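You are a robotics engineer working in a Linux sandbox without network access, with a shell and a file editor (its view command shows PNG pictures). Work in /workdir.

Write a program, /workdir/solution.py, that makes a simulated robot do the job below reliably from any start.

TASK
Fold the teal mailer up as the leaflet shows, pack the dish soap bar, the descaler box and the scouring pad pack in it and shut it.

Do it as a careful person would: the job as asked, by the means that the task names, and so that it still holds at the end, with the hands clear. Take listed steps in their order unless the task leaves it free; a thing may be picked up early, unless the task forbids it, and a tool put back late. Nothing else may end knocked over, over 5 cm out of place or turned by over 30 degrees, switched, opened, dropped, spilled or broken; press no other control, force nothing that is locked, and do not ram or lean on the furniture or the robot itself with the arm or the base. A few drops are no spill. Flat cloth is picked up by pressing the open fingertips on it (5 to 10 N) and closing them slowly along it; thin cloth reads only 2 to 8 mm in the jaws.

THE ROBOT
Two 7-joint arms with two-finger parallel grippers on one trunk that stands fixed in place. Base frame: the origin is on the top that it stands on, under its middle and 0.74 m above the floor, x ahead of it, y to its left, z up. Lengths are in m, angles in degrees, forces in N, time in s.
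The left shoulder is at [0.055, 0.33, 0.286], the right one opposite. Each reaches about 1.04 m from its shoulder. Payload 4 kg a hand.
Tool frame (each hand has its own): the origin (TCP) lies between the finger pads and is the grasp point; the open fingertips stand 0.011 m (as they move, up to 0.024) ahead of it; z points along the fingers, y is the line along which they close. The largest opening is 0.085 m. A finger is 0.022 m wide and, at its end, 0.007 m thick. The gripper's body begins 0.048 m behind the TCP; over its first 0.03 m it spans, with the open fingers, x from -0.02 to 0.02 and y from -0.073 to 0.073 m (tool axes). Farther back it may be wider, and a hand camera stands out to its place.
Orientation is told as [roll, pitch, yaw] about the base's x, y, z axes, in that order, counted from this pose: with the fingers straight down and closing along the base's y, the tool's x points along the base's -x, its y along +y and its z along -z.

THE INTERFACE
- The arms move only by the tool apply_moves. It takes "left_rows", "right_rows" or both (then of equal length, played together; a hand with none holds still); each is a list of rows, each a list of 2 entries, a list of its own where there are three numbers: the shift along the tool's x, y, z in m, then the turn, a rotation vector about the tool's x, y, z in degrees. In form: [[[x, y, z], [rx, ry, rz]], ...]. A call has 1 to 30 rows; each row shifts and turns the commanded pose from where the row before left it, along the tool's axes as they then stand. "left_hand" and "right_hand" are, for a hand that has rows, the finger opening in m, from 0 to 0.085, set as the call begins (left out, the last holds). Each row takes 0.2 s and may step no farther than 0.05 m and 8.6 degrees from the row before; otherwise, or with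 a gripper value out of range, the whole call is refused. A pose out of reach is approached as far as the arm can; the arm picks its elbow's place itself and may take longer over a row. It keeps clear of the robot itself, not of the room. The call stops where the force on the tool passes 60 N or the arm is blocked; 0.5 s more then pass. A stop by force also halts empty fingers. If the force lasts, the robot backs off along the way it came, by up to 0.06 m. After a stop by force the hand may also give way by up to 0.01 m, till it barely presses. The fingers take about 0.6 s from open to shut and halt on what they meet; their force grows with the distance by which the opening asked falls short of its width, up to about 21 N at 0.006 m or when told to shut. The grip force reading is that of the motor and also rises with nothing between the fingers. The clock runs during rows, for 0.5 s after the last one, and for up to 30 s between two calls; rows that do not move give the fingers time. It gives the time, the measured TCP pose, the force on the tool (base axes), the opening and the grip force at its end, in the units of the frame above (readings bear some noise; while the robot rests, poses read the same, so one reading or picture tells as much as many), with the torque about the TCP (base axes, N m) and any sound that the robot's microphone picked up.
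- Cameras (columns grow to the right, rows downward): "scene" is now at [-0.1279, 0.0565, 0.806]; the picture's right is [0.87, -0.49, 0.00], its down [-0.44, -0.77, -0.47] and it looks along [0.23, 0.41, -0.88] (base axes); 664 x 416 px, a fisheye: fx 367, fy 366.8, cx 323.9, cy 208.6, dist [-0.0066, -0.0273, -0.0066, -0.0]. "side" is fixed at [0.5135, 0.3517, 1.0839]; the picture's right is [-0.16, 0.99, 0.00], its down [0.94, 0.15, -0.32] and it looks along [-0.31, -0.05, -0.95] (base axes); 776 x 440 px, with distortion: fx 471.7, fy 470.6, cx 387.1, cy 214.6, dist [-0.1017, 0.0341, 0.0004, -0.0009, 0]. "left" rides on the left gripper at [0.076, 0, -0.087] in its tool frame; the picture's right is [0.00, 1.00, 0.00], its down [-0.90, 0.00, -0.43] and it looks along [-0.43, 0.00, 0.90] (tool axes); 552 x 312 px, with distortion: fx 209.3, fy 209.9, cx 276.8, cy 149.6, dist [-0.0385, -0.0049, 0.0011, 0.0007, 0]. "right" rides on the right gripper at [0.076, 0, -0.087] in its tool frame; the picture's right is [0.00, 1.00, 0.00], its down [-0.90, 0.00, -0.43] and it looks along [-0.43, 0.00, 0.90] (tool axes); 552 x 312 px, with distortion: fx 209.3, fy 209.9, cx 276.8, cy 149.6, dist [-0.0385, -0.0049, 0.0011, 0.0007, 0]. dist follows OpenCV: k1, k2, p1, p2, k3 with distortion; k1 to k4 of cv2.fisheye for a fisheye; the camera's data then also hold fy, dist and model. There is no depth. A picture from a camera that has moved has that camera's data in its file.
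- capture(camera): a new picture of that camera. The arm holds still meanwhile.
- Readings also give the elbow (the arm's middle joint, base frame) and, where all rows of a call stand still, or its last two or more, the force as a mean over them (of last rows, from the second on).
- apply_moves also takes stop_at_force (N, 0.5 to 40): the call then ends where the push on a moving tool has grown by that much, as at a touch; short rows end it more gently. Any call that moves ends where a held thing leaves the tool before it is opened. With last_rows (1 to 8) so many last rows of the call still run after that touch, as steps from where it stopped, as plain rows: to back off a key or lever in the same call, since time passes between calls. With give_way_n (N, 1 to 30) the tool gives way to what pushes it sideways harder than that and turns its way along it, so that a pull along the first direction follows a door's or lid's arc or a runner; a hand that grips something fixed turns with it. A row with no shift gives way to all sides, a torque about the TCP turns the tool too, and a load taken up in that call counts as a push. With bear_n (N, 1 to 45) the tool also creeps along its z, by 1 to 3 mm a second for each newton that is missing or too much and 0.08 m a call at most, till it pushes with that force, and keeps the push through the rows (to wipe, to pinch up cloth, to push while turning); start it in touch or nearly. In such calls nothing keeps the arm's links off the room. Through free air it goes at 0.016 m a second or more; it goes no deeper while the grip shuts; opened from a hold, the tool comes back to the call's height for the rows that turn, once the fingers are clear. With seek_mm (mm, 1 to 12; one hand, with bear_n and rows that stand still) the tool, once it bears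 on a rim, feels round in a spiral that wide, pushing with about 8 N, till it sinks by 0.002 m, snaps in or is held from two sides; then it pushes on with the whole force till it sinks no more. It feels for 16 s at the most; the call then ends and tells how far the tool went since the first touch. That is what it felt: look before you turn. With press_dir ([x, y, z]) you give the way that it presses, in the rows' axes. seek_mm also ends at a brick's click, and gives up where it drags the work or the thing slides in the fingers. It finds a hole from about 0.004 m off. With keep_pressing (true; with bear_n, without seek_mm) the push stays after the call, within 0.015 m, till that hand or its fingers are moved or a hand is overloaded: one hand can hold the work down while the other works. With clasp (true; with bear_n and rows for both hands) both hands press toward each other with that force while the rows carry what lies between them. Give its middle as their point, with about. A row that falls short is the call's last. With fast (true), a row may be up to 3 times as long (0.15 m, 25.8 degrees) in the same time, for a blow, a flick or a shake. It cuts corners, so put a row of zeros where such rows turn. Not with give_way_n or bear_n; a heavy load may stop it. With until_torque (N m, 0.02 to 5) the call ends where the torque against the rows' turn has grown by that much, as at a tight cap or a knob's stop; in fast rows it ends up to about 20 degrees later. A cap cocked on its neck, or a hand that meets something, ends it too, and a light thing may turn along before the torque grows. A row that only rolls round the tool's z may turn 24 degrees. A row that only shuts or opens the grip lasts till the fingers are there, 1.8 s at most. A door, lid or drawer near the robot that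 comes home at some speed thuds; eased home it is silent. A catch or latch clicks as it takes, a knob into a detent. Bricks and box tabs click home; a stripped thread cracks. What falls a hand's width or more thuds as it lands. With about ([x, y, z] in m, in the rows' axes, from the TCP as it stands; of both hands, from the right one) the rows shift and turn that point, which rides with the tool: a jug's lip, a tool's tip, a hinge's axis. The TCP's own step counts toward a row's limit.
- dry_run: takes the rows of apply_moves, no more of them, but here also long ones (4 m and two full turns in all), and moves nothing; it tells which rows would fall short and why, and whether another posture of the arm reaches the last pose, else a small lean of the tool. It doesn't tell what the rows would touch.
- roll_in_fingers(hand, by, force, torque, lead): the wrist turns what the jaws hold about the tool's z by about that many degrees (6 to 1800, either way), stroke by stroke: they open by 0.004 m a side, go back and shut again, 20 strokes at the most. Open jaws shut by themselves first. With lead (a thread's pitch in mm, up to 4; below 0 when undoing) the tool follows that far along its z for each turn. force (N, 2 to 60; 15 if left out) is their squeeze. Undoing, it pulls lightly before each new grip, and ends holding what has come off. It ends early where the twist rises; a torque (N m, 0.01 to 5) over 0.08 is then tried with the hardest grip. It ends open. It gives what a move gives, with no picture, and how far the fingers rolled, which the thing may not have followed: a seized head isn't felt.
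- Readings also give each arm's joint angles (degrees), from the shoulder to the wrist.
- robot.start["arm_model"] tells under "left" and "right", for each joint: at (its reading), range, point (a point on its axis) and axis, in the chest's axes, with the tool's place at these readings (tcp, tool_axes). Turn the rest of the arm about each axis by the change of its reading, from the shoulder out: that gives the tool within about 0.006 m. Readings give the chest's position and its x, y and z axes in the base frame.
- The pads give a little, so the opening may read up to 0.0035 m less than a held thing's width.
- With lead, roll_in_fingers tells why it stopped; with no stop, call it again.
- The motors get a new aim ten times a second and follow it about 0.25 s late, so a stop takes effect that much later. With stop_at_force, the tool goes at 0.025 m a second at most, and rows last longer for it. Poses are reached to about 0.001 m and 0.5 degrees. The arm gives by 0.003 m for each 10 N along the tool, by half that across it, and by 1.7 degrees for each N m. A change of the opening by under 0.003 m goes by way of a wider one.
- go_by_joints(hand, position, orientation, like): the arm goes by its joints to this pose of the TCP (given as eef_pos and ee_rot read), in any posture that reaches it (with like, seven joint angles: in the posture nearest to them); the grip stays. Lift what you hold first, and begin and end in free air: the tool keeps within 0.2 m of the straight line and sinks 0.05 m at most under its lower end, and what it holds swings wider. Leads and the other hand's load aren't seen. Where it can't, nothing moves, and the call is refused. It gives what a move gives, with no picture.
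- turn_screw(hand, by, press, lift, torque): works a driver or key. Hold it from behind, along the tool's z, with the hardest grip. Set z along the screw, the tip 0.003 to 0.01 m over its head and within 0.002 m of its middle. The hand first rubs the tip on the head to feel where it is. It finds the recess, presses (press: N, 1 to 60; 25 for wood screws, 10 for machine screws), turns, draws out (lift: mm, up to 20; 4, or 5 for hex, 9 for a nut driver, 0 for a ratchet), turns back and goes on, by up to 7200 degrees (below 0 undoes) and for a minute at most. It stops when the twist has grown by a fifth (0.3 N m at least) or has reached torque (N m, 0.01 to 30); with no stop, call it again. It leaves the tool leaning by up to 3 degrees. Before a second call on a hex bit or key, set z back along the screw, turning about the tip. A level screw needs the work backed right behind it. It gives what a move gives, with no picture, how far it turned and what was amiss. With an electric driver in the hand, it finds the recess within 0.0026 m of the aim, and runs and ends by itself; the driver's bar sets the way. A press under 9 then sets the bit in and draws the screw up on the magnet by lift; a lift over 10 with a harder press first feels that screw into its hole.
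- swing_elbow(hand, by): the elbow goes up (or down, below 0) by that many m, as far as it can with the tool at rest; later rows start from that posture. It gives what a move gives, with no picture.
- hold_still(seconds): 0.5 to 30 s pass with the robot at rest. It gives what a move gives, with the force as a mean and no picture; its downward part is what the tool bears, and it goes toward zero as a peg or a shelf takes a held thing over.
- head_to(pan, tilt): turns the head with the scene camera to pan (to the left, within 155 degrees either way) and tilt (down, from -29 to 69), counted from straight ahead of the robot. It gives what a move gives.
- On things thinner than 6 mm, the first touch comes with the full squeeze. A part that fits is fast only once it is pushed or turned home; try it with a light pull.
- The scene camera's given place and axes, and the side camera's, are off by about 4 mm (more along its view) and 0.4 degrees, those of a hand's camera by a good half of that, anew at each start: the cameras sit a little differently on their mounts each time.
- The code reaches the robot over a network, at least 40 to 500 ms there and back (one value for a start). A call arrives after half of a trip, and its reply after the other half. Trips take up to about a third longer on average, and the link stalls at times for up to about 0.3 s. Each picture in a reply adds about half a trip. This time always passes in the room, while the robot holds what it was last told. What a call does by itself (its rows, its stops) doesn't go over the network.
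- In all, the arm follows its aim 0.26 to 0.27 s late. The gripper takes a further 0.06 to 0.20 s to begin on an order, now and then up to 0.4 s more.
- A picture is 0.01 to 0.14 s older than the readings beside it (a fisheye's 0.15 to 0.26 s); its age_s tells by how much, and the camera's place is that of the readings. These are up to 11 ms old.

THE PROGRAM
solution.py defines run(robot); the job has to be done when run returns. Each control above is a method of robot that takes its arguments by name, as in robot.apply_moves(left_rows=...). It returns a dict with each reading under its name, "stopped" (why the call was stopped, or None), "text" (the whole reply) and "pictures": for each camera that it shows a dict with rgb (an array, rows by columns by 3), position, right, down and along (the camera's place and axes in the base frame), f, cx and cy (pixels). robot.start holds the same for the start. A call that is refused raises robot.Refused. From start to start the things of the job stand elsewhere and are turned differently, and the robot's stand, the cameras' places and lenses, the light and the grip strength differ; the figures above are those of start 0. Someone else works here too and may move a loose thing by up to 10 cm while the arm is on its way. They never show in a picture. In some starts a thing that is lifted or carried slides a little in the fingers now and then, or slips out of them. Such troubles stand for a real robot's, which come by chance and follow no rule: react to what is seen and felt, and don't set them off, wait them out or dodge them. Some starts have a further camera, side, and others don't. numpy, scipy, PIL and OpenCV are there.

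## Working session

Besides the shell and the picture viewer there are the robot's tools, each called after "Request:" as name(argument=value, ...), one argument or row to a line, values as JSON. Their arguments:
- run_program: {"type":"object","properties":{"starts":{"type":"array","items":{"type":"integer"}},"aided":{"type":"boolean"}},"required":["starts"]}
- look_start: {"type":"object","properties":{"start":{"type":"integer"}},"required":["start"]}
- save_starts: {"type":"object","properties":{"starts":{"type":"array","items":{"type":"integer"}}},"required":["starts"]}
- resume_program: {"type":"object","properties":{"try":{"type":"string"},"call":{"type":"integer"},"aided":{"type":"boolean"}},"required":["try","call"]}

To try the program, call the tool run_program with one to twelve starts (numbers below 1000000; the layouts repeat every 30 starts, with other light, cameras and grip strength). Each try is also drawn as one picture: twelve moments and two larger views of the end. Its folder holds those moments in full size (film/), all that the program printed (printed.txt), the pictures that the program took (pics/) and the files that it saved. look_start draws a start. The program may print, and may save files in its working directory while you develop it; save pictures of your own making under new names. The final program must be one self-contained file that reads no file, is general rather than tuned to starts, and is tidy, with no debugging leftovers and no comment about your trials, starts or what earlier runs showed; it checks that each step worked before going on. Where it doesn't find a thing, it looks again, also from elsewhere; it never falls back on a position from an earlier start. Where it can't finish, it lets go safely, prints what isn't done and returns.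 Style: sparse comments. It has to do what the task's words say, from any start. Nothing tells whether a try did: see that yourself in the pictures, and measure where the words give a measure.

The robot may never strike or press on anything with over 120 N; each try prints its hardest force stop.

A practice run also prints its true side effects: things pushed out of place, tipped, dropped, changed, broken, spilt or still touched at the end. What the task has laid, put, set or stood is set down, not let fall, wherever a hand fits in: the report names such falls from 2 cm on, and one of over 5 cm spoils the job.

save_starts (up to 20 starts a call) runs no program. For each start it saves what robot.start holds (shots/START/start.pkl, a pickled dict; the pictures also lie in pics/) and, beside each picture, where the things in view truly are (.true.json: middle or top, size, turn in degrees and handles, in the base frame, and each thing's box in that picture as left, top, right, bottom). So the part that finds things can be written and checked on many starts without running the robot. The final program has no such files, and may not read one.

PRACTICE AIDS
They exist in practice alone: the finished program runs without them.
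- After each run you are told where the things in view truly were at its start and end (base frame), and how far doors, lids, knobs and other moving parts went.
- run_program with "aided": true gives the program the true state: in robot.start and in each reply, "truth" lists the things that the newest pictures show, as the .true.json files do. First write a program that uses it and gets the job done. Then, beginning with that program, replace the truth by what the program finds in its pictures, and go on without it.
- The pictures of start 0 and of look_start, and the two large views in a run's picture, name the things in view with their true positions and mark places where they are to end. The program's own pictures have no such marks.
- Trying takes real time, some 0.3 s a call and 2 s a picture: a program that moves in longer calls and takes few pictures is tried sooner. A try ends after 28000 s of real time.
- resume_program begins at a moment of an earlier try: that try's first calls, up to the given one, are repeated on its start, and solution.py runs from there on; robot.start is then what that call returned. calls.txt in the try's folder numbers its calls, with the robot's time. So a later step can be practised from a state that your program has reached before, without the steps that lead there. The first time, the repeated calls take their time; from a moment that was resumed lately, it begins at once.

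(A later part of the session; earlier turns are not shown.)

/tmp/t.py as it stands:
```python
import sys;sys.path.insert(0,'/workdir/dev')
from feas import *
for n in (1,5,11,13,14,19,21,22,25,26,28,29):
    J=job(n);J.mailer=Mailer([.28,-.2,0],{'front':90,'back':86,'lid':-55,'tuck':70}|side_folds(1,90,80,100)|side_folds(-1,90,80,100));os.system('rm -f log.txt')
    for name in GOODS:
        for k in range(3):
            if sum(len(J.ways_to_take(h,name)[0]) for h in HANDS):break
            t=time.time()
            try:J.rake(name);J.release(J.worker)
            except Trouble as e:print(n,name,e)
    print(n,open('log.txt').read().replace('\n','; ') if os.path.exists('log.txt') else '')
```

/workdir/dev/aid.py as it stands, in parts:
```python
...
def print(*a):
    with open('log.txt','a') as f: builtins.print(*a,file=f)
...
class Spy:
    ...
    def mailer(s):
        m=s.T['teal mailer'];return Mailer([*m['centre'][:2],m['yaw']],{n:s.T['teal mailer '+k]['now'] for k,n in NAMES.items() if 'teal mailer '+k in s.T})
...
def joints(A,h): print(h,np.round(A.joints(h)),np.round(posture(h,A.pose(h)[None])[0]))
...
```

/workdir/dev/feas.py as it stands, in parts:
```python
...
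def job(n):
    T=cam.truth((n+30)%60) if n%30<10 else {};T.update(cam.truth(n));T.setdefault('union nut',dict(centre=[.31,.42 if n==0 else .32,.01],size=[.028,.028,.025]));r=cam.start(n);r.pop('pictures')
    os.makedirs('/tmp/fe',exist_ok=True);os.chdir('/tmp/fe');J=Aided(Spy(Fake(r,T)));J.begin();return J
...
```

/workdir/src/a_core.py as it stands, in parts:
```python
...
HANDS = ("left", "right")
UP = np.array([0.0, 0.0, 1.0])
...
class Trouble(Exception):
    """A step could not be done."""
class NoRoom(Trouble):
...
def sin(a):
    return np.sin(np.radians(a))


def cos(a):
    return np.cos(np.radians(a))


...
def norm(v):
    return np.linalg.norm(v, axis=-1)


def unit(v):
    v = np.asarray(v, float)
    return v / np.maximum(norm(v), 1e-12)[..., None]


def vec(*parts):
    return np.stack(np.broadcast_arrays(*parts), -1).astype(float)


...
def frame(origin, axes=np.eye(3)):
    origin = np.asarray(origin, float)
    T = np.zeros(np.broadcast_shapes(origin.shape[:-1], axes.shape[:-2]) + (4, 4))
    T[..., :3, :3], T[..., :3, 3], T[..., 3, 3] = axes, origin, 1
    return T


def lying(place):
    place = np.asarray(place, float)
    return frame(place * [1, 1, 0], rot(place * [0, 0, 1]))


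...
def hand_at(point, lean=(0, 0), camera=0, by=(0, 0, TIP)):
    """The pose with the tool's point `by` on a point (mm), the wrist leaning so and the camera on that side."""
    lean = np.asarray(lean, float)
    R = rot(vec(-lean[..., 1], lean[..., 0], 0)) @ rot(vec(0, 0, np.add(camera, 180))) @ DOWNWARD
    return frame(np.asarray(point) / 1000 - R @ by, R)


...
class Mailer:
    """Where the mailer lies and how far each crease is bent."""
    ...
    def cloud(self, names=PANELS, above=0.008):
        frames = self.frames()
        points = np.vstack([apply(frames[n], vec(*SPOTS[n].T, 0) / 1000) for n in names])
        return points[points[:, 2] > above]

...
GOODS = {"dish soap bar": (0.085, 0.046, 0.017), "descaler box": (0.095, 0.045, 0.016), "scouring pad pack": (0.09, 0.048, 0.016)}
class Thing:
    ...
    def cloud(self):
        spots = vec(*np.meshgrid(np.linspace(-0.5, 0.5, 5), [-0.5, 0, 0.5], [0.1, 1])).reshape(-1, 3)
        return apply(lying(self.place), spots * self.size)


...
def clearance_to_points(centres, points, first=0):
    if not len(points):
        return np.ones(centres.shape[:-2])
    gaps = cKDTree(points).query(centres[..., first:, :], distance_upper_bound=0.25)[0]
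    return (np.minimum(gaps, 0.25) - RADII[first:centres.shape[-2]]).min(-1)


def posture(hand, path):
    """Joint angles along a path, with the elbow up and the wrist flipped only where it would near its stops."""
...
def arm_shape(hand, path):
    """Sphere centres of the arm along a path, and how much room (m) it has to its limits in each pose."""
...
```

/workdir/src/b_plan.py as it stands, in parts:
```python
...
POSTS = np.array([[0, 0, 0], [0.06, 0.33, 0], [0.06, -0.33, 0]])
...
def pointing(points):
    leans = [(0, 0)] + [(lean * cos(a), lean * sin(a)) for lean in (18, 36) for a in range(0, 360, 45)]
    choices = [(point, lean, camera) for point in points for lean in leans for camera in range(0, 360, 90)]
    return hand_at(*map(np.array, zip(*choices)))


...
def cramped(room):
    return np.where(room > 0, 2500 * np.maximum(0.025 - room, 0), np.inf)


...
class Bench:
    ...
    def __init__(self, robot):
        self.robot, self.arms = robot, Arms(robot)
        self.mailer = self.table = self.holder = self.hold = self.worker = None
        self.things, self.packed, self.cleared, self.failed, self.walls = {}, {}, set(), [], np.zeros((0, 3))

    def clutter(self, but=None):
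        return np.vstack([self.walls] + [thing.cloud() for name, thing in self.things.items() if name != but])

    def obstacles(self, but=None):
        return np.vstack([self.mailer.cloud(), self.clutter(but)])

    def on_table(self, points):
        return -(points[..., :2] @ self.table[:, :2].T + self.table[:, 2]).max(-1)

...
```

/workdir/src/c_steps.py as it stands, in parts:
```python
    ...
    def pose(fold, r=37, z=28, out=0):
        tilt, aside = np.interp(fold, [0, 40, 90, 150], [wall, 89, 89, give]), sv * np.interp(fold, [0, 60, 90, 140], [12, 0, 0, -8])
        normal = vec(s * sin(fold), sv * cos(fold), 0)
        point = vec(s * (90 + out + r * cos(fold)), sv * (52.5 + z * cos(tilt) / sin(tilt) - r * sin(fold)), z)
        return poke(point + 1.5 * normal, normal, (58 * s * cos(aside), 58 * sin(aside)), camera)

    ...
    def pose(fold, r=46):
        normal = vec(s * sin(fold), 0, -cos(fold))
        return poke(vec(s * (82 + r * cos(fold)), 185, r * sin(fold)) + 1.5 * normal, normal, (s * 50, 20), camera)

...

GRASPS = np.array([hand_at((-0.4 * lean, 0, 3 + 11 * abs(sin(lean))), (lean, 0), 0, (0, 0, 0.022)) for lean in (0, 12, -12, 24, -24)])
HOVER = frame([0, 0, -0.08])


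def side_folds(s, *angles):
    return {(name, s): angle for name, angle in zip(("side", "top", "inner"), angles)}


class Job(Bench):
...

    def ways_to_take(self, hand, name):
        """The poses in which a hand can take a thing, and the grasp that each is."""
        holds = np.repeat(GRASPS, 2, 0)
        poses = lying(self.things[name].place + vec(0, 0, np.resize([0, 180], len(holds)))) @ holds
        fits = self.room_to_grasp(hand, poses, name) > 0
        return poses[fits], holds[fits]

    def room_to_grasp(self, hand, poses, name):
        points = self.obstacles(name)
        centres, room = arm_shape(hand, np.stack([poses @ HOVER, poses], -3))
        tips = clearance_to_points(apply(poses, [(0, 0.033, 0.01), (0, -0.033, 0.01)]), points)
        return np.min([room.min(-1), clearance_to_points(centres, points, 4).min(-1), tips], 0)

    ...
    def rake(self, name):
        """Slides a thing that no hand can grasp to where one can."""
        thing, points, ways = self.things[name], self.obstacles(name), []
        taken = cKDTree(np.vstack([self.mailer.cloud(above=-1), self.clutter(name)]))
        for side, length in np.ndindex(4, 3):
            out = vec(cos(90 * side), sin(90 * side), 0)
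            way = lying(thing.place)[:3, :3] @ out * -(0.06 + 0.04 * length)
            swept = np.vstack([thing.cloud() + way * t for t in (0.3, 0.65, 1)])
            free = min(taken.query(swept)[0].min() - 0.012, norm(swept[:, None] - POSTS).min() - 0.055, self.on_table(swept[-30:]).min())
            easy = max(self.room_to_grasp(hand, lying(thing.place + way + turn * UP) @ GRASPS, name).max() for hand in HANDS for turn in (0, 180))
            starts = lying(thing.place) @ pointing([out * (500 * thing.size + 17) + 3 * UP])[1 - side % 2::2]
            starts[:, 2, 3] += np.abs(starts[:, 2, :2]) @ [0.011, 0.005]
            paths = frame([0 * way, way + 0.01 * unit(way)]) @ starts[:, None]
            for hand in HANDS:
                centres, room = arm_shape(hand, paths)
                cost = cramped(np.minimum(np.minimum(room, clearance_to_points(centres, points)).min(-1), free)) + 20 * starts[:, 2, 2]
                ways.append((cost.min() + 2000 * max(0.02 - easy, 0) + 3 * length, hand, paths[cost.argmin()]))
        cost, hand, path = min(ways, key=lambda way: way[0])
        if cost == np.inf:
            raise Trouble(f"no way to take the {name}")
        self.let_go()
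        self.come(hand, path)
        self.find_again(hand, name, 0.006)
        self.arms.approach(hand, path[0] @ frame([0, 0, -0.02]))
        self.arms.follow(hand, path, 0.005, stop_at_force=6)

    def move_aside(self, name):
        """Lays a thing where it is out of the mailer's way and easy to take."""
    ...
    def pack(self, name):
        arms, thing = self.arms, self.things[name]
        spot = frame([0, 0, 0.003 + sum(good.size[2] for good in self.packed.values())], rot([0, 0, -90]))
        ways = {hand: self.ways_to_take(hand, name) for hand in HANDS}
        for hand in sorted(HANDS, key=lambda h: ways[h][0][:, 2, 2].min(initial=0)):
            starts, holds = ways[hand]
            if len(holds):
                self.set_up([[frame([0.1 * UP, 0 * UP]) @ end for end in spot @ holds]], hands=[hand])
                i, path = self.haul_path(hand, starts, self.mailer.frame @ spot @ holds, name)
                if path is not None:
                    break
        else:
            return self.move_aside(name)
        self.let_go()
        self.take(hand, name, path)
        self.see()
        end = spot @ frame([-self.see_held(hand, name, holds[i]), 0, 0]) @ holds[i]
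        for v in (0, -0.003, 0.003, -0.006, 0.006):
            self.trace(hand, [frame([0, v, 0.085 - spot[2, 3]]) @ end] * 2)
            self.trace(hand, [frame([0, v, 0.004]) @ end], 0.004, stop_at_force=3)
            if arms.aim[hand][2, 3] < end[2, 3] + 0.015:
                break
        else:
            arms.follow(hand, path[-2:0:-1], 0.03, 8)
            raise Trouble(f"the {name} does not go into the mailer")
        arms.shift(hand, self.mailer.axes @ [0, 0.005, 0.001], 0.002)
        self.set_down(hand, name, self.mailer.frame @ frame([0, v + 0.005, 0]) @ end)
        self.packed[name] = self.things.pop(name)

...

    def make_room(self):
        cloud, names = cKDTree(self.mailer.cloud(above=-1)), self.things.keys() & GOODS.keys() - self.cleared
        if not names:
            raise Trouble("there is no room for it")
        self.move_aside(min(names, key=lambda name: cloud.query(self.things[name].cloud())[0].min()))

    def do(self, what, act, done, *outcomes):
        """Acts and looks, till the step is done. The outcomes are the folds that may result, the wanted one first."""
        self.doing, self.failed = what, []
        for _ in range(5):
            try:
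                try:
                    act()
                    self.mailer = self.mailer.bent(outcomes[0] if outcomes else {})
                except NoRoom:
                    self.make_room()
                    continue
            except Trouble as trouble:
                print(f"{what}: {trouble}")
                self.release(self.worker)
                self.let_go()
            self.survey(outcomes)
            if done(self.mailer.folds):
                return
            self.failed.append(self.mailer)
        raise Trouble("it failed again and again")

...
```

```bash
cd /workdir && python3 - <<'E'
p='src/c_steps.py';s=open(p).read()
a=s.index('GRASPS = ');b=s.index('HOVER =')
s=s[:a]+'''GRASPS = np.array([hand_at((-0.4 * lean, 0, 3 + 11 * abs(sin(lean))), (lean, 0), 0, (0, 0, 0.022))
                   for lean in (0, 7, -7, 14, -14, 24, -24, 35, -35, 45, -45)])
'''+s[b:]
s=s.replace('''    def ways_to_take(self, hand, name):''','''    def ways_to_take(self, hand, name, lean=90):''').replace("holds = np.repeat(GRASPS, 2, 0)","holds = np.repeat(GRASPS[-GRASPS[:, 2, 2] > cos(lean)], 2, 0)")
s=s.replace("ways = {hand: self.ways_to_take(hand, name) for","ways = {hand: self.ways_to_take(hand, name, 25) for")
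s=s.replace("np.ndindex(4, 3)","np.ndindex(4, 5)").replace("for t in (0.3, 0.65, 1)])","for t in (0.25, 0.5, 0.75, 1)])")
s=s.replace("2000 * max(0.02 - easy, 0) + 3 * length","2000 * max(0.02 - easy, 0) + 100 * (easy < 0.003) + 3 * length")
open(p,'w').write(s)
E
dev/mk e30; python3 /tmp/t.py
```

```text
1 rake right descaler box [0.1  0.01 0.  ]; 
5 
11 rake right dish soap bar [ 0.06 -0.01  0.  ]; 
13 
14 
19 rake right dish soap bar [-0.06 -0.    0.  ]; rake right dish soap bar [0.06 0.   0.  ]; rake right dish soap bar [-0.06 -0.    0.  ]; 
21 rake right scouring pad pack [ 0.   -0.06  0.  ]; 
22 rake right dish soap bar [0.07 0.07 0.  ]; 
25 
26 rake right scouring pad pack [0.14 0.01 0.  ]; 
28 
29 rake right scouring pad pack [0.14 0.03 0.  ]; 
```

```bash
cd /workdir && cat > /tmp/t2.py <<'E'
import sys;sys.path.insert(0,'/workdir/dev')
from feas import *
J=job(19);self=J;J.mailer=Mailer([.28,-.2,0],{'front':90,'back':86,'lid':-55,'tuck':70}|side_folds(1,90,80,100)|side_folds(-1,90,80,100))
print({k:np.round(t.place,3) for k,t in J.things.items()});name='dish soap bar'
thing, points, ways = self.things[name], self.obstacles(name), []
taken = cKDTree(np.vstack([self.mailer.cloud(above=-1), self.clutter(name)]))
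for side, length in np.ndindex(4, 5):
    out = vec(cos(90 * side), sin(90 * side), 0)
    way = lying(thing.place)[:3, :3] @ out * -(0.06 + 0.04 * length)
    swept = np.vstack([thing.cloud() + way * t for t in (0.25, 0.5,.75, 1)])
    free = (taken.query(swept)[0].min() - 0.012, norm(swept[:, None] - POSTS).min() - 0.055, self.on_table(swept[-30:]).min())
    easy = max(self.room_to_grasp(hand, lying(thing.place + way + turn * UP) @ GRASPS, name).max() for hand in HANDS for turn in (0, 180))
    starts = lying(thing.place) @ pointing([out * (500 * thing.size + 17) + 3 * UP])[1 - side % 2::2]
    starts[:, 2, 3] += np.abs(starts[:, 2, :2]) @ [0.011, 0.005]
    paths = frame([0 * way, way + 0.01 * unit(way)]) @ starts[:, None];o=[]
    for hand in HANDS:
        centres, room = arm_shape(hand, paths);o.append(np.minimum(room, clearance_to_points(centres, points)).min(-1).max())
    print(np.round(way,2),np.round(free,3),round(easy,3),np.round(o,3))
E
python3 /tmp/t2.py
```

```text
{'dish soap bar': array([ 0.022,  0.173, 93.   ]), 'descaler box': array([   0.234,    0.261, -163.   ]), 'scouring pad pack': array([  0.142,   0.171, 172.   ]), 'union nut': array([ 0.31,  0.17, 92.  ])}
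[ 0.   -0.06 -0.  ] [0.036 0.015 0.1  ] -0.006 [ 0.002 -0.01 ]
[ 0.01 -0.1  -0.  ] [ 0.036 -0.025  0.102] -0.006 [ 0.002 -0.01 ]
[ 0.01 -0.14 -0.  ] [ 0.036 -0.042  0.104] -0.027 [-0.01 -0.01]
[ 0.01 -0.18 -0.  ] [ 0.036 -0.045  0.106] -0.039 [-0.016 -0.016]
[ 0.01 -0.22 -0.  ] [ 0.037 -0.045  0.108] -0.017 [-0.026 -0.026]
[ 0.06  0.   -0.  ] [-0.008  0.057  0.157] 0.003 [0.015 0.015]
[ 0.1   0.01 -0.  ] [-0.011  0.057  0.197] -0.001 [-0.006 -0.006]
[ 0.14  0.01 -0.  ] [-0.01   0.057  0.198] -0.003 [-0.004 -0.   ]
[ 0.18  0.01 -0.  ] [-0.01   0.057  0.158] 0.001 [0.004 0.004]
[ 0.22  0.01 -0.  ] [-0.01   0.058  0.118] 0.009 [0.016 0.016]
[-0.    0.06 -0.  ] [0.036 0.002 0.094] -0.024 [-0.003 -0.003]
[-0.01  0.1  -0.  ] [ 0.036 -0.029  0.092] -0.033 [-0.003 -0.003]
[-0.01  0.14 -0.  ] [ 0.038 -0.031  0.089] -0.042 [-0.027 -0.037]
[-0.01  0.18 -0.  ] [ 0.041 -0.032  0.087] -0.041 [-0.036 -0.041]
[-0.01  0.22 -0.  ] [ 0.042 -0.032  0.085] -0.039 [-0.038 -0.05 ]
[-0.06 -0.   -0.  ] [0.031 0.064 0.037] -0.01 [0.014 0.014]
[-0.1  -0.01 -0.  ] [-0.004  0.067 -0.003] -0.007 [0.014 0.014]
[-0.14 -0.01 -0.  ] [-0.008  0.071 -0.043] -0.013 [-0.007  0.009]
[-0.18 -0.01 -0.  ] [-0.005  0.074 -0.083] -0.031 [-0.01  -0.004]
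[-0.22 -0.01 -0.  ] [-0.007  0.074 -0.123] -0.035 [ 0.005 -0.031]
```

```bash
cd /workdir && python3 - <<'E'
p='src/c_steps.py';s=open(p).read()
s=s.replace("ways.append((cost.min() + 2000 * max(0.02 - easy, 0) + 100 * (easy < 0.003) + 3 * length, hand, paths[cost.argmin()]))","ways.append((cost.min() + awkward + 3 * length, hand, paths[cost.argmin()]))")
s=s.replace('''            easy = max(self.room_to_grasp(hand, lying(thing.place + way + turn * UP) @ GRASPS, name).max() for hand in HANDS for turn in (0, 180))
''','''            grasps = lying(thing.place + way + [0 * UP, 180 * UP])[:, None] @ GRASPS
            awkward = np.min([cramped(self.room_to_grasp(hand, grasps, name)) + 300 * GRASPS[:, 2, 2] for hand in HANDS])
''')
s=s.replace('''            raise Trouble(f"no way to take the {name}")''','''            raise NoRoom(f"no way to take the {name}")''')
a=s.index('    def make_room(');b=s.index('    def do(')
s=s[:a]+'''    def make_room(self):
        """Takes the nearest of the goods away from the mailer, or from the one that is to be packed."""
        names = self.things.keys() & GOODS.keys() - self.cleared - {self.wanted}
        if not names:
            raise Trouble("there is no room for it")
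        cloud = cKDTree(self.things[self.wanted].cloud() if self.wanted in self.things else self.mailer.cloud(above=-1))
        self.move_aside(min(names, key=lambda name: cloud.query(self.things[name].cloud())[0].min()))

'''+s[b:]
s=s.replace("        arms, thing = self.arms, self.things[name]\n        spot =","        arms, thing, self.wanted = self.arms, self.things[name], name\n        spot =")
s=s.replace("for _ in range(5):\n            try:","for _ in range(7):\n            try:")
s=s.replace('''                    self.make_room()
                    continue
''','''                    self.make_room()
''')
open(p,'w').write(s)
p='src/b_plan.py';s=open(p).read()
s=s.replace("self.holder = self.hold = self.worker = None","self.holder = self.hold = self.worker = self.wanted = None")
open(p,'w').write(s)
E
dev/mk e30; dev/fk 19,1 29,26
```

```text
19 |rafr d d L14 |raba c R18 |foea c R24 |rosi c L41 |losi c L20 |foea c R24 |rosi R41 |losi c R30 |crtu c R78 |padi <aside scouring pad pack [  0.18   0.13 270.  ]> <rake left dish soap bar [0.06 0.   0.  ]> <aside dish soap bar [ 0.08  0.18 93.  ]> c L25 |pade R61 |pasc R65 |fowi L69 |fowi R40 |letu c R49 |shli L101 <DONE 0.0>
1 |rafr d L14 |raba c R18 |foea c R24 |rosi c R26 |losi c R32 |foea c R24 |rosi R41 |losi c R36 |crtu R84 |padi R82 |pade <rake right descaler box [0.18 0.01 0.  ]> <aside descaler box [0.19 0.24 3.  ]> |pasc c L30 |fowi L49 |fowi R41 |letu c R47 |shli R43 <DONE 0.0>
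206.6 s
29 |rafr d R10 |raba c R18 |foea c R24 |rosi c R41 |losi c R27 |foea c L24 |rosi c R41 |losi c R29 |crtu R85 |padi L43 <packing the dish soap bar: the left arm fell short of its aim> <packing the dish soap bar: the left arm fell short of its aim> <packing the dish soap bar: the left arm fell short of its aim> c L52 <packing the dish soap bar: the left arm fell short of its aim> <packing the dish soap bar: the left arm fell short of its aim> c L53 <packing the dish soap bar: the left arm fell short of its aim> <packing the dish soap bar: the left arm fell short of its aim> <Trouble('it failed again and again') [('run', 1330), ('work', 1204), ('do', 1303), ('do', 1186)]>
26 |rafr d R14 |raba c R18 |foea c R24 |rosi c L41 |losi c L25 |foea c R24 |rosi R41 |losi c R27 |crtu c R80 |padi c L32 |pade R41 |pasc <rake right scouring pad pack [0.18 0.01 0.  ]> <aside scouring pad pack [   0.19    0.24 -176.  ]> R45 |fowi L62 |fowi R34 |letu c R52 |shli L97 <DONE 0.0>
181.3 s
```

```bash
cd /workdir && cat > /tmp/t2.py <<'E'
import sys;sys.path.insert(0,'/workdir/dev')
from feas import *
J=job(29);self=J;J.mailer=Mailer([.28,-.1,160],{'front':90,'back':86,'lid':-55,'tuck':70}|side_folds(1,90,80,100)|side_folds(-1,90,80,100))
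o=J.take
def take(h,n,p):
    print(np.round(np.c_[p[:,:3,3]*1e3,posture(h,p),arm_shape(h,p)[1]*1e3])[::3]);o(h,n,p)
J.take=take
try:J.pack('dish soap bar')
except Trouble as e:print(e,[(x.name,x.lineno) for x in traceback.extract_tb(e.__traceback__)],np.round(J.arms.joints('left')),J.arms.pose('left')[:3,3])
E
python3 /tmp/t2.py
```

```text
[[ 152.  531.   26.  -60.   31.    0.  143. -163.  -13.   15.    7.]
 [ 191.  507.   41.  -48.   28.    0.  142. -167.  -16.   19.    9.]
 [ 239.  460.   57.  -31.   25.    0.  141. -170.  -21.   22.   15.]
 [ 276.  403.   57.  -14.   25.    0.  140. -170.  -21.   22.   21.]
 [ 302.  333.   57.    4.   26.    0.  137. -171.  -23.   23.   29.]
 [ 316.  253.   66.   21.   26.    0.  133. -172.  -28.   24.   26.]
 [ 319.  160.   66.   37.   29.    0.  125. -173.  -32.   27.   24.]
 [ 310.   56.   41.   51.   36.    0.  115. -173.  -34.   30.   25.]
 [ 289.  -59.  117.   63.   35.    0.   96. -174.  -54.   38.   21.]]
the left arm fell short of its aim [('<module>', 8), ('pack', 1110), ('take', 6), ('take', 1030), ('approach', 449), ('follow', 350), ('play', 337)] [ -53.   16.    8.  136. -173.  -34.   28.] [0.15256424 0.55097155 0.11002725]
```

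```bash
cd /workdir && dev/mk e30 && python3 -c "import ast;ast.parse(open('solution.py').read())"
```

```text
(no output)
```

Request:
run_program(
  starts=[3,4,16,19,25,29],
  aided=true,
)

```text
start 3: the program ran to its end; ended at 1033 s after 541 calls; force stops 0; side effects: sink parcel front is still touched; picture: runs/060_start3/film.png
truly, at the start (base frame, m): teal mailer middle [0.344, -0.399, 0.002], turned 102.0 degrees; dish soap bar middle [0.196, 0.122, 0.009], turned 137.0 degrees; teal mailer inside top [0.34, -0.399, 0.003], turned 102.0 degrees; descaler box middle [0.27, 0.299, 0.008], turned 84.0 degrees; scouring pad pack middle [0.06, -0.121, 0.008], turned 62.0 degrees; teal mailer left front ear middle [0.453, -0.491, 0.002], turned to -0.0 degrees (shut 90.0, open 0.0); teal mailer left wall top middle [0.38, -0.565, 0.002], turned to 0.0 degrees (shut 90.0, open 0.0); teal mailer left outer wall middle [0.371, -0.526, 0.002], turned to -0.0 degrees (shut 90.0, open 0.0); teal mailer left inner wall middle [0.388, -0.603, 0.002], turned to 0.0 degrees (shut 90.0, open 0.0); union nut middle [0.41, 0.07, 0.013], turned 92.0 degrees; teal mailer front wall middle [0.431, -0.38, 0.002], turned to -0.0 degrees (shut 90.0, open 0.0); teal mailer left back ear middle [0.282, -0.528, 0.002], turned to 0.0 degrees (shut 90.0, open 0.0); teal mailer back wall middle [0.257, -0.417, 0.002], turned to -0.0 degrees (shut 90.0, open 0.0); teal mailer right front ear middle [0.406, -0.27, 0.002], turned to -0.0 degrees (shut 90.0, open 0.0); teal mailer left lid wing middle [0.195, -0.542, 0.002], turned to 0.0 degrees (shut 90.0, open 0.0); teal mailer right outer wall middle [0.317, -0.271, 0.002], turned to -0.0 degrees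 (shut 90.0, open 0.0)
truly, at the end (base frame, m): teal mailer middle [0.361, -0.357, 0.002], turned -83.0 degrees; dish soap bar middle [0.196, 0.122, 0.009], turned 137.0 degrees; teal mailer inside top [0.365, -0.356, 0.003], turned -83.0 degrees; descaler box middle [0.27, 0.299, 0.008], turned 84.0 degrees; scouring pad pack middle [0.06, -0.121, 0.008], turned 62.0 degrees; teal mailer front wall middle [0.309, -0.364, 0.038], turned to 89.8 degrees (shut 90.0, open 0.0); teal mailer left front ear middle [0.29, -0.252, 0.037], turned to -11.0 degrees (shut 90.0, open 0.0); teal mailer left outer wall middle [0.345, -0.228, 0.002], turned to 0.2 degrees (shut 90.0, open 0.0); teal mailer back wall middle [0.422, -0.349, 0.037], turned to 76.8 degrees (shut 90.0, open 0.0); teal mailer left back ear middle [0.409, -0.237, 0.036], turned to -5.9 degrees (shut 90.0, open 0.0); teal mailer left wall top middle [0.34, -0.188, 0.002], turned to 0.1 degrees (shut 90.0, open 0.0); teal mailer right front ear middle [0.343, -0.451, 0.037], turned to 88.1 degrees (shut 90.0, open 0.0); teal mailer lid middle [0.442, -0.347, 0.122], turned to -0.3 degrees (shut 90.0, open 0.0); teal mailer left lid wing middle [0.428, -0.239, 0.122], turned to 0.1 degrees (shut 90.0, open 0.0); teal mailer right inner wall middle [0.374, -0.461, 0.075], turned to 74.3 degrees (shut 90.0, open 0.0); teal mailer right back ear middle [0.41, -0.444, 0.041], turned to 83.0 degrees (shut 90.0, open 0.0)
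truly, parts that move: teal mailer left front ear turns from 90 (shut) to 0 (open) degrees: -0 at the start, -30 to -0 on the way, -11 at the end; teal mailer left wall top turns from 90 (shut) to 0 (open) degrees: 0 at the start, 0 to 11.9 on the way, 0.1 at the end; teal mailer left outer wall turns from 90 (shut) to 0 (open) degrees: -0 at the start, -12.2 to 6.4 on the way, 0.2 at the end; teal mailer left inner wall turns from 90 (shut) to 0 (open) degrees: 0 at the start, 0 to 0.1 on the way, 0 at the end; teal mailer front wall turns from 90 (shut) to 0 (open) degrees: -0 at the start, -0 to 148 on the way, 89.8 at the end; teal mailer left back ear turns from 90 (shut) to 0 (open) degrees: 0 at the start, -22.7 to 0.3 on the way, -5.9 at the end; teal mailer back wall turns from 90 (shut) to 0 (open) degrees: -0 at the start, -0 to 146.7 on the way, 76.8 at the end; teal mailer right front ear turns from 90 (shut) to 0 (open) degrees: -0 at the start, -30 to 157.9 on the way, 88.1 at the end

start 4: the program ran to its end; ended at 963 s after 458 calls; force stops 0; side effects: sink parcel front is still touched; picture: runs/060_start4/film.png
truly, at the start (base frame, m): teal mailer middle [0.09, -0.136, 0.002], turned 31.0 degrees; dish soap bar middle [0.386, 0.326, 0.009], turned -128.0 degrees; teal mailer inside top [0.088, -0.132, 0.003], turned 31.0 degrees; descaler box middle [0.49, 0.139, 0.008], turned -50.0 degrees; scouring pad pack middle [0.241, 0.194, 0.008], turned 32.0 degrees; union nut middle [0.375, 0.007, 0.013], turned 47.0 degrees; teal mailer right inner wall middle [0.269, -0.028, 0.002], turned to 0.0 degrees (shut 90.0, open 0.0); teal mailer right front ear middle [0.232, -0.153, 0.002], turned to -0.0 degrees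 (shut 90.0, open 0.0); teal mailer right wall top middle [0.235, -0.048, 0.002], turned to 0.0 degrees (shut 90.0, open 0.0); teal mailer right outer wall middle [0.201, -0.069, 0.002], turned to -0.0 degrees (shut 90.0, open 0.0); teal mailer front wall middle [0.135, -0.212, 0.002], turned to -0.0 degrees (shut 90.0, open 0.0); teal mailer right back ear middle [0.142, -0.002, 0.002], turned to 0.0 degrees (shut 90.0, open 0.0)
truly, at the end (base frame, m): teal mailer middle [0.201, -0.025, 0.002], turned 132.0 degrees; dish soap bar middle [0.386, 0.326, 0.009], turned -128.0 degrees; teal mailer inside top [0.198, -0.028, 0.004], turned 132.0 degrees; descaler box middle [0.49, 0.139, 0.008], turned -50.0 degrees; scouring pad pack middle [0.241, 0.194, 0.008], turned 32.0 degrees; teal mailer front wall middle [0.24, 0.01, 0.038], turned to 90.0 degrees (shut 90.0, open 0.0); teal mailer right front ear middle [0.162, 0.061, 0.037], turned to 89.5 degrees (shut 90.0, open 0.0); teal mailer right inner wall middle [0.143, 0.039, 0.04], turned to 100.5 degrees (shut 90.0, open 0.0); teal mailer right wall top middle [0.141, 0.042, 0.075], turned to 78.8 degrees (shut 90.0, open 0.0); teal mailer right outer wall middle [0.138, 0.044, 0.038], turned to 89.7 degrees (shut 90.0, open 0.0); teal mailer right back ear middle [0.116, 0.02, 0.039], turned to 89.5 degrees (shut 90.0, open 0.0); teal mailer back wall middle [0.159, -0.063, 0.039], turned to 84.2 degrees (shut 90.0, open 0.0); teal mailer lid middle [0.166, -0.056, 0.124], turned to 21.3 degrees (shut 90.0, open 0.0); teal mailer right lid wing middle [0.085, 0.009, 0.127], turned to -41.0 degrees (shut 90.0, open 0.0); teal mailer left front ear middle [0.323, -0.062, 0.038], turned to -35.4 degrees (shut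 90.0, open 0.0); teal mailer left back ear middle [0.237, -0.115, 0.04], turned to 88.0 degrees (shut 90.0, open 0.0)
truly, parts that move: teal mailer right inner wall turns from 90 (shut) to 0 (open) degrees: 0 at the start, 0 to 113.8 on the way, 100.5 at the end; teal mailer right front ear turns from 90 (shut) to 0 (open) degrees: -0 at the start, -36.4 to 159.3 on the way, 89.5 at the end; teal mailer right wall top turns from 90 (shut) to 0 (open) degrees: 0 at the start, 0 to 80.2 on the way, 78.8 at the end; teal mailer right outer wall turns from 90 (shut) to 0 (open) degrees: -0 at the start, -0 to 90.3 on the way, 89.7 at the end; teal mailer front wall turns from 90 (shut) to 0 (open) degrees: -0 at the start, -0 to 149.5 on the way, 90 at the end; teal mailer right back ear turns from 90 (shut) to 0 (open) degrees: 0 at the start, -3.4 to 151.9 on the way, 89.5 at the end; teal mailer right lid wing turns from 90 (shut) to 0 (open) degrees: 0 at the start, -75.1 to 0.2 on the way, -41 at the end; teal mailer back wall turns from 90 (shut) to 0 (open) degrees: -0 at the start, -0 to 144 on the way, 84.2 at the end

start 16: the program ran to its end; ended at 2028 s after 1084 calls; force stops 0; side effects: none; picture: runs/060_start16/film.png
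truly, at the start (base frame, m): teal mailer middle [0.106, -0.12, 0.002], turned 50.0 degrees; dish soap bar middle [0.097, 0.098, 0.01], turned -8.0 degrees; teal mailer inside top [0.103, -0.117, 0.003], turned 50.0 degrees; descaler box middle [0.47, 0.266, 0.008], turned -131.0 degrees; scouring pad pack middle [0.292, 0.259, 0.008], turned 127.0 degrees; union nut middle [0.375, 0.007, 0.013], turned 47.0 degrees; teal mailer right front ear middle [0.246, -0.089, 0.002], turned to -0.0 degrees (shut 90.0, open 0.0); teal mailer right inner wall middle [0.241, 0.04, 0.002], turned to 0.0 degrees (shut 90.0, open 0.0); teal mailer right wall top middle [0.215, 0.01, 0.002], turned to 0.0 degrees (shut 90.0, open 0.0); teal mailer right outer wall middle [0.19, -0.02, 0.002], turned to -0.0 degrees (shut 90.0, open 0.0); teal mailer front wall middle [0.174, -0.177, 0.002], turned to -0.0 degrees (shut 90.0, open 0.0)
truly, at the end (base frame, m): teal mailer middle [0.18, -0.13, 0.002], turned -155.0 degrees; dish soap bar middle [0.18, -0.132, 0.012], turned 115.0 degrees; teal mailer inside top [0.182, -0.134, 0.003], turned -155.0 degrees; descaler box middle [0.178, -0.129, 0.028], turned -65.0 degrees; scouring pad pack middle [0.18, -0.127, 0.044], turned 114.0 degrees; teal mailer left lid wing middle [0.257, -0.099, 0.096], turned to 89.3 degrees (shut 90.0, open 0.0); teal mailer left wall top middle [0.262, -0.093, 0.074], turned to 94.7 degrees (shut 90.0, open 0.0); teal mailer tuck flap middle [0.164, -0.096, 0.14], turned to 74.7 degrees (shut 90.0, open 0.0); teal mailer lid middle [0.19, -0.152, 0.114], turned to 41.7 degrees (shut 90.0, open 0.0); teal mailer left outer wall middle [0.265, -0.091, 0.038], turned to 89.6 degrees (shut 90.0,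 open 0.0); teal mailer left back ear middle [0.275, -0.121, 0.038], turned to 89.5 degrees (shut 90.0, open 0.0); teal mailer left inner wall middle [0.259, -0.094, 0.038], turned to 84.7 degrees (shut 90.0, open 0.0); teal mailer left front ear middle [0.25, -0.067, 0.036], turned to 89.5 degrees (shut 90.0, open 0.0); union nut middle [0.377, 0.018, 0.013], turned 55.0 degrees; teal mailer back wall middle [0.203, -0.18, 0.038], turned to 87.3 degrees (shut 90.0, open 0.0); teal mailer front wall middle [0.159, -0.083, 0.038], turned to 90.8 degrees (shut 90.0, open 0.0)
truly, parts that move: teal mailer right front ear turns from 90 (shut) to 0 (open) degrees: -0 at the start, -23.1 to 157.8 on the way, 89.5 at the end; teal mailer right inner wall turns from 90 (shut) to 0 (open) degrees: 0 at the start, 0 to 110.9 on the way, 101.2 at the end; teal mailer right wall top turns from 90 (shut) to 0 (open) degrees: 0 at the start, 0 to 80.2 on the way, 78.1 at the end; teal mailer right outer wall turns from 90 (shut) to 0 (open) degrees: -0 at the start, -0 to 90.3 on the way, 89.7 at the end; teal mailer front wall turns from 90 (shut) to 0 (open) degrees: -0 at the start, -0 to 145.3 on the way, 90.8 at the end; teal mailer right back ear turns from 90 (shut) to 0 (open) degrees: 0 at the start, -4.9 to 152.5 on the way, 89.5 at the end; teal mailer right lid wing turns from 90 (shut) to 0 (open) degrees: -0 at the start, -8.1 to 160.5 on the way, 89.1 at the end; teal mailer back wall turns from 90 (shut) to 0 (open) degrees: -0 at the start, -3 to 144.8 on the way, 87.3 at the end

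start 19: the program ran to its end; ended at 1174 s after 608 calls; force stops 0; side effects: none; picture: runs/060_start19/film.png
truly, at the start (base frame, m): teal mailer middle [0.218, -0.295, 0.002], turned 102.0 degrees; dish soap bar middle [0.022, 0.173, 0.009], turned 93.0 degrees; teal mailer inside top [0.215, -0.295, 0.003], turned 102.0 degrees; descaler box middle [0.234, 0.261, 0.008], turned -163.0 degrees; scouring pad pack middle [0.142, 0.171, 0.008], turned 172.0 degrees; union nut middle [0.31, 0.17, 0.013], turned 92.0 degrees; teal mailer left front ear middle [0.328, -0.386, 0.002], turned to -0.0 degrees (shut 90.0, open 0.0); teal mailer front wall middle [0.305, -0.276, 0.002], turned to -0.0 degrees (shut 90.0, open 0.0); teal mailer left wall top middle [0.255, -0.46, 0.002], turned to 0.0 degrees (shut 90.0, open 0.0); teal mailer left inner wall middle [0.263, -0.499, 0.002], turned to 0.0 degrees (shut 90.0, open 0.0); teal mailer left outer wall middle [0.246, -0.422, 0.002], turned to -0.0 degrees (shut 90.0, open 0.0); teal mailer right front ear middle [0.28, -0.165, 0.002], turned to -0.0 degrees (shut 90.0, open 0.0); teal mailer right inner wall middle [0.174, -0.09, 0.002], turned to 0.0 degrees (shut 90.0, open 0.0); teal mailer right wall top middle [0.182, -0.129, 0.002], turned to 0.0 degrees (shut 90.0, open 0.0); teal mailer right outer wall middle [0.191, -0.168, 0.002], turned to -0.0 degrees (shut 90.0, open 0.0)
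truly, at the end (base frame, m): teal mailer middle [0.261, -0.052, 0.002], turned 7.0 degrees; dish soap bar middle [0.022, 0.173, 0.009], turned 93.0 degrees; teal mailer inside top [0.261, -0.048, 0.003], turned 7.0 degrees; descaler box middle [0.234, 0.261, 0.008], turned -163.0 degrees; scouring pad pack middle [0.142, 0.171, 0.008], turned 172.0 degrees; teal mailer tuck flap middle [0.249, 0.049, 0.203], turned to -12.5 degrees (shut 90.0, open 0.0); teal mailer right lid wing middle [0.36, 0.038, 0.122], turned to 0.0 degrees (shut 90.0, open 0.0); teal mailer lid middle [0.252, 0.025, 0.123], turned to -0.3 degrees (shut 90.0, open 0.0); teal mailer right inner wall middle [0.365, -0.039, 0.076], turned to 74.6 degrees (shut 90.0, open 0.0); teal mailer right wall top middle [0.399, -0.035, 0.062], turned to 36.2 degrees (shut 90.0, open 0.0); teal mailer right back ear middle [0.349, -0.004, 0.04], turned to 82.7 degrees (shut 90.0, open 0.0); teal mailer left lid wing middle [0.143, 0.011, 0.122], turned to 0.1 degrees (shut 90.0, open 0.0); teal mailer right front ear middle [0.356, -0.074, 0.039], turned to 86.7 degrees (shut 90.0, open 0.0); teal mailer right outer wall middle [0.376, -0.038, 0.03], turned to 51.5 degrees (shut 90.0, open 0.0); teal mailer back wall middle [0.254, 0.007, 0.037], turned to 78.6 degrees (shut 90.0, open 0.0); teal mailer front wall middle [0.268, -0.108, 0.038], turned to 83.9 degrees (shut 90.0, open 0.0)
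truly, parts that move: teal mailer left front ear turns from 90 (shut) to 0 (open) degrees: -0 at the start, -30 to -0 on the way, -10.9 at the end; teal mailer front wall turns from 90 (shut) to 0 (open) degrees: -0 at the start, -0 to 148 on the way, 83.9 at the end; teal mailer left wall top turns from 90 (shut) to 0 (open) degrees: 0 at the start, 0 to 12.9 on the way, 0.8 at the end; teal mailer left inner wall turns from 90 (shut) to 0 (open) degrees: 0 at the start, -0.1 to 0.1 on the way, 0.1 at the end; teal mailer left outer wall turns from 90 (shut) to 0 (open) degrees: -0 at the start, -15.1 to 5.6 on the way, 0.2 at the end; teal mailer right front ear turns from 90 (shut) to 0 (open) degrees: -0 at the start, -30 to 156.3 on the way, 86.7 at the end; teal mailer right inner wall turns from 90 (shut) to 0 (open) degrees: 0 at the start, 0 to 124.1 on the way, 74.6 at the end; teal mailer right wall top turns from 90 (shut) to 0 (open) degrees: 0 at the start, 0 to 68.5 on the way, 36.2 at the end

start 25: the program did not end by itself; ended at 29 s after 15 calls; force stops 0; side effects: none; picture: runs/060_start25/film.png
truly, at the start (base frame, m): teal mailer middle [0.202, -0.039, 0.002], turned 139.0 degrees; dish soap bar middle [0.092, 0.584, 0.009], turned 5.0 degrees; teal mailer inside top [0.2, -0.042, 0.003], turned 139.0 degrees; descaler box middle [0.225, 0.489, 0.008], turned -155.0 degrees; scouring pad pack middle [0.084, 0.233, 0.008], turned -173.0 degrees; teal mailer left front ear middle [0.345, -0.046, 0.002], turned to -0.0 degrees (shut 90.0, open 0.0); teal mailer front wall middle [0.26, 0.028, 0.002], turned to -0.0 degrees (shut 90.0, open 0.0); teal mailer left outer wall middle [0.301, -0.124, 0.002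], turned to -0.0 degrees (shut 90.0, open 0.0); teal mailer left wall top middle [0.332, -0.15, 0.002], turned to 0.0 degrees (shut 90.0, open 0.0); teal mailer right front ear middle [0.173, 0.101, 0.002], turned to -0.0 degrees (shut 90.0, open 0.0); teal mailer left inner wall middle [0.361, -0.175, 0.002], turned to 0.0 degrees (shut 90.0, open 0.0); union nut middle [0.31, 0.32, 0.013], turned 92.0 degrees; teal mailer left back ear middle [0.232, -0.18, 0.002], turned to 0.0 degrees (shut 90.0, open 0.0); teal mailer right outer wall middle [0.104, 0.045, 0.002], turned to -0.0 degrees (shut 90.0, open 0.0); teal mailer back wall middle [0.145, -0.107, 0.002], turned to -0.0 degrees (shut 90.0, open 0.0); teal mailer right wall top middle [0.073, 0.071, 0.002], turned to 0.0 degrees (shut 90.0, open 0.0)
truly, at the end (base frame, m): teal mailer middle [0.202, -0.039, 0.002], turned 139.0 degrees; dish soap bar middle [0.092, 0.584, 0.009], turned 5.0 degrees; teal mailer inside top [0.2, -0.042, 0.003], turned 139.0 degrees; descaler box middle [0.225, 0.489, 0.008], turned -155.0 degrees; scouring pad pack middle [0.084, 0.233, 0.008], turned -173.0 degrees; union nut middle [0.31, 0.32, 0.013], turned 92.0 degrees; teal mailer left inner wall middle [0.361, -0.175, 0.002], turned to 0.0 degrees (shut 90.0, open 0.0); teal mailer left wall top middle [0.332, -0.15, 0.002], turned to 0.0 degrees (shut 90.0, open 0.0); teal mailer left outer wall middle [0.301, -0.124, 0.002], turned to -0.0 degrees (shut 90.0, open 0.0); teal mailer left back ear middle [0.232, -0.18, 0.002], turned to 0.0 degrees (shut 90.0, open 0.0); teal mailer left lid wing middle [0.171, -0.244, 0.002], turned to 0.0 degrees (shut 90.0, open 0.0); teal mailer left front ear middle [0.345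, -0.046, 0.002], turned to -0.0 degrees (shut 90.0, open 0.0)
truly, parts that move: teal mailer left front ear turns from 90 (shut) to 0 (open) degrees: -0 at the start, -0 to -0 on the way, -0 at the end; teal mailer front wall turns from 90 (shut) to 0 (open) degrees: -0 at the start, -0 to -0 on the way, -0 at the end; teal mailer left outer wall turns from 90 (shut) to 0 (open) degrees: -0 at the start, -0 to -0 on the way, -0 at the end; teal mailer left wall top turns from 90 (shut) to 0 (open) degrees: 0 at the start, 0 to 0 on the way, 0 at the end; teal mailer right front ear turns from 90 (shut) to 0 (open) degrees: -0 at the start, -0 to -0 on the way, -0 at the end; teal mailer left inner wall turns from 90 (shut) to 0 (open) degrees: 0 at the start, 0 to 0 on the way, 0 at the end; teal mailer left back ear turns from 90 (shut) to 0 (open) degrees: 0 at the start, 0 to 0 on the way, 0 at the end; teal mailer right outer wall turns from 90 (shut) to 0 (open) degrees: -0 at the start, -0 to -0 on the way, -0 at the end

start 29: the program ran to its end; ended at 517 s after 286 calls; force stops 0; side effects: sink parcel front is still touched; picture: runs/060_start29/film.png
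truly, at the start (base frame, m): teal mailer middle [0.244, -0.182, 0.002], turned 80.0 degrees; dish soap bar middle [0.152, 0.531, 0.009], turned -152.0 degrees; teal mailer inside top [0.24, -0.182, 0.003], turned 80.0 degrees; descaler box middle [0.275, 0.366, 0.008], turned 33.0 degrees; scouring pad pack middle [0.04, 0.232, 0.008], turned 11.0 degrees; teal mailer right front ear middle [0.35, -0.086, 0.002], turned to -0.0 degrees (shut 90.0, open 0.0); teal mailer right wall top middle [0.273, -0.015, 0.002], turned to 0.0 degrees (shut 90.0, open 0.0); teal mailer right inner wall middle [0.28, 0.023, 0.002], turned to 0.0 degrees (shut 90.0, open 0.0); teal mailer right outer wall middle [0.266, -0.054, 0.002], turned to -0.0 degrees (shut 90.0, open 0.0); teal mailer front wall middle [0.332, -0.198, 0.002], turned to -0.0 degrees (shut 90.0, open 0.0); teal mailer right back ear middle [0.177, -0.056, 0.002], turned to 0.0 degrees (shut 90.0, open 0.0); union nut middle [0.31, 0.22, 0.013], turned 92.0 degrees; teal mailer back wall middle [0.156, -0.167, 0.002], turned to -0.0 degrees (shut 90.0, open 0.0); teal mailer right lid wing middle [0.09, -0.045, 0.002], turned to 0.0 degrees (shut 90.0, open 0.0); teal mailer left front ear middle [0.311, -0.309, 0.002], turned to -0.0 degrees (shut 90.0, open 0.0)
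truly, at the end (base frame, m): teal mailer middle [0.279, 0.07, 0.002], turned 11.0 degrees; dish soap bar middle [0.152, 0.531, 0.009], turned -152.0 degrees; teal mailer inside top [0.278, 0.074, 0.003], turned 11.0 degrees; descaler box middle [0.275, 0.366, 0.008], turned 33.0 degrees; scouring pad pack middle [0.04, 0.232, 0.008], turned 11.0 degrees; teal mailer front wall middle [0.289, 0.018, 0.038], turned to 89.9 degrees (shut 90.0, open 0.0); teal mailer left front ear middle [0.179, -0.007, 0.037], turned to -11.0 degrees (shut 90.0, open 0.0); teal mailer right inner wall middle [0.382, 0.09, 0.078], turned to 73.0 degrees (shut 90.0, open 0.0); teal mailer right lid wing middle [0.371, 0.168, 0.122], turned to 0.0 degrees (shut 90.0, open 0.0); teal mailer left outer wall middle [0.151, 0.045, 0.002], turned to 0.4 degrees (shut 90.0, open 0.0); teal mailer right wall top middle [0.415, 0.096, 0.062], turned to 35.0 degrees (shut 90.0, open 0.0); teal mailer right front ear middle [0.374, 0.058, 0.037], turned to 86.9 degrees (shut 90.0, open 0.0); teal mailer back wall middle [0.267, 0.129, 0.037], turned to 77.9 degrees (shut 90.0, open 0.0); teal mailer right back ear middle [0.363, 0.124, 0.041], turned to 82.1 degrees (shut 90.0, open 0.0); teal mailer right outer wall middle [0.393, 0.092, 0.03], turned to 51.4 degrees (shut 90.0, open 0.0); teal mailer left back ear middle [0.156, 0.11, 0.035], turned to -5.6 degrees (shut 90.0, open 0.0)
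truly, parts that move: teal mailer right front ear turns from 90 (shut) to 0 (open) degrees: -0 at the start, -29.8 to 156.8 on the way, 86.9 at the end; teal mailer right wall top turns from 90 (shut) to 0 (open) degrees: 0 at the start, 0 to 64.2 on the way, 35 at the end; teal mailer right inner wall turns from 90 (shut) to 0 (open) degrees: 0 at the start, 0 to 122.7 on the way, 73 at the end; teal mailer right outer wall turns from 90 (shut) to 0 (open) degrees: -0 at the start, -3.1 to 90.4 on the way, 51.4 at the end; teal mailer front wall turns from 90 (shut) to 0 (open) degrees: -0 at the start, -0 to 148 on the way, 89.9 at the end; teal mailer right back ear turns from 90 (shut) to 0 (open) degrees: 0 at the start, -21.3 to 148.8 on the way, 82.1 at the end; teal mailer back wall turns from 90 (shut) to 0 (open) degrees: -0 at the start, -0 to 146.2 on the way, 77.9 at the end; teal mailer right lid wing turns from 90 (shut) to 0 (open) degrees: 0 at the start, 0 to 0.1 on the way, 0 at the end
```

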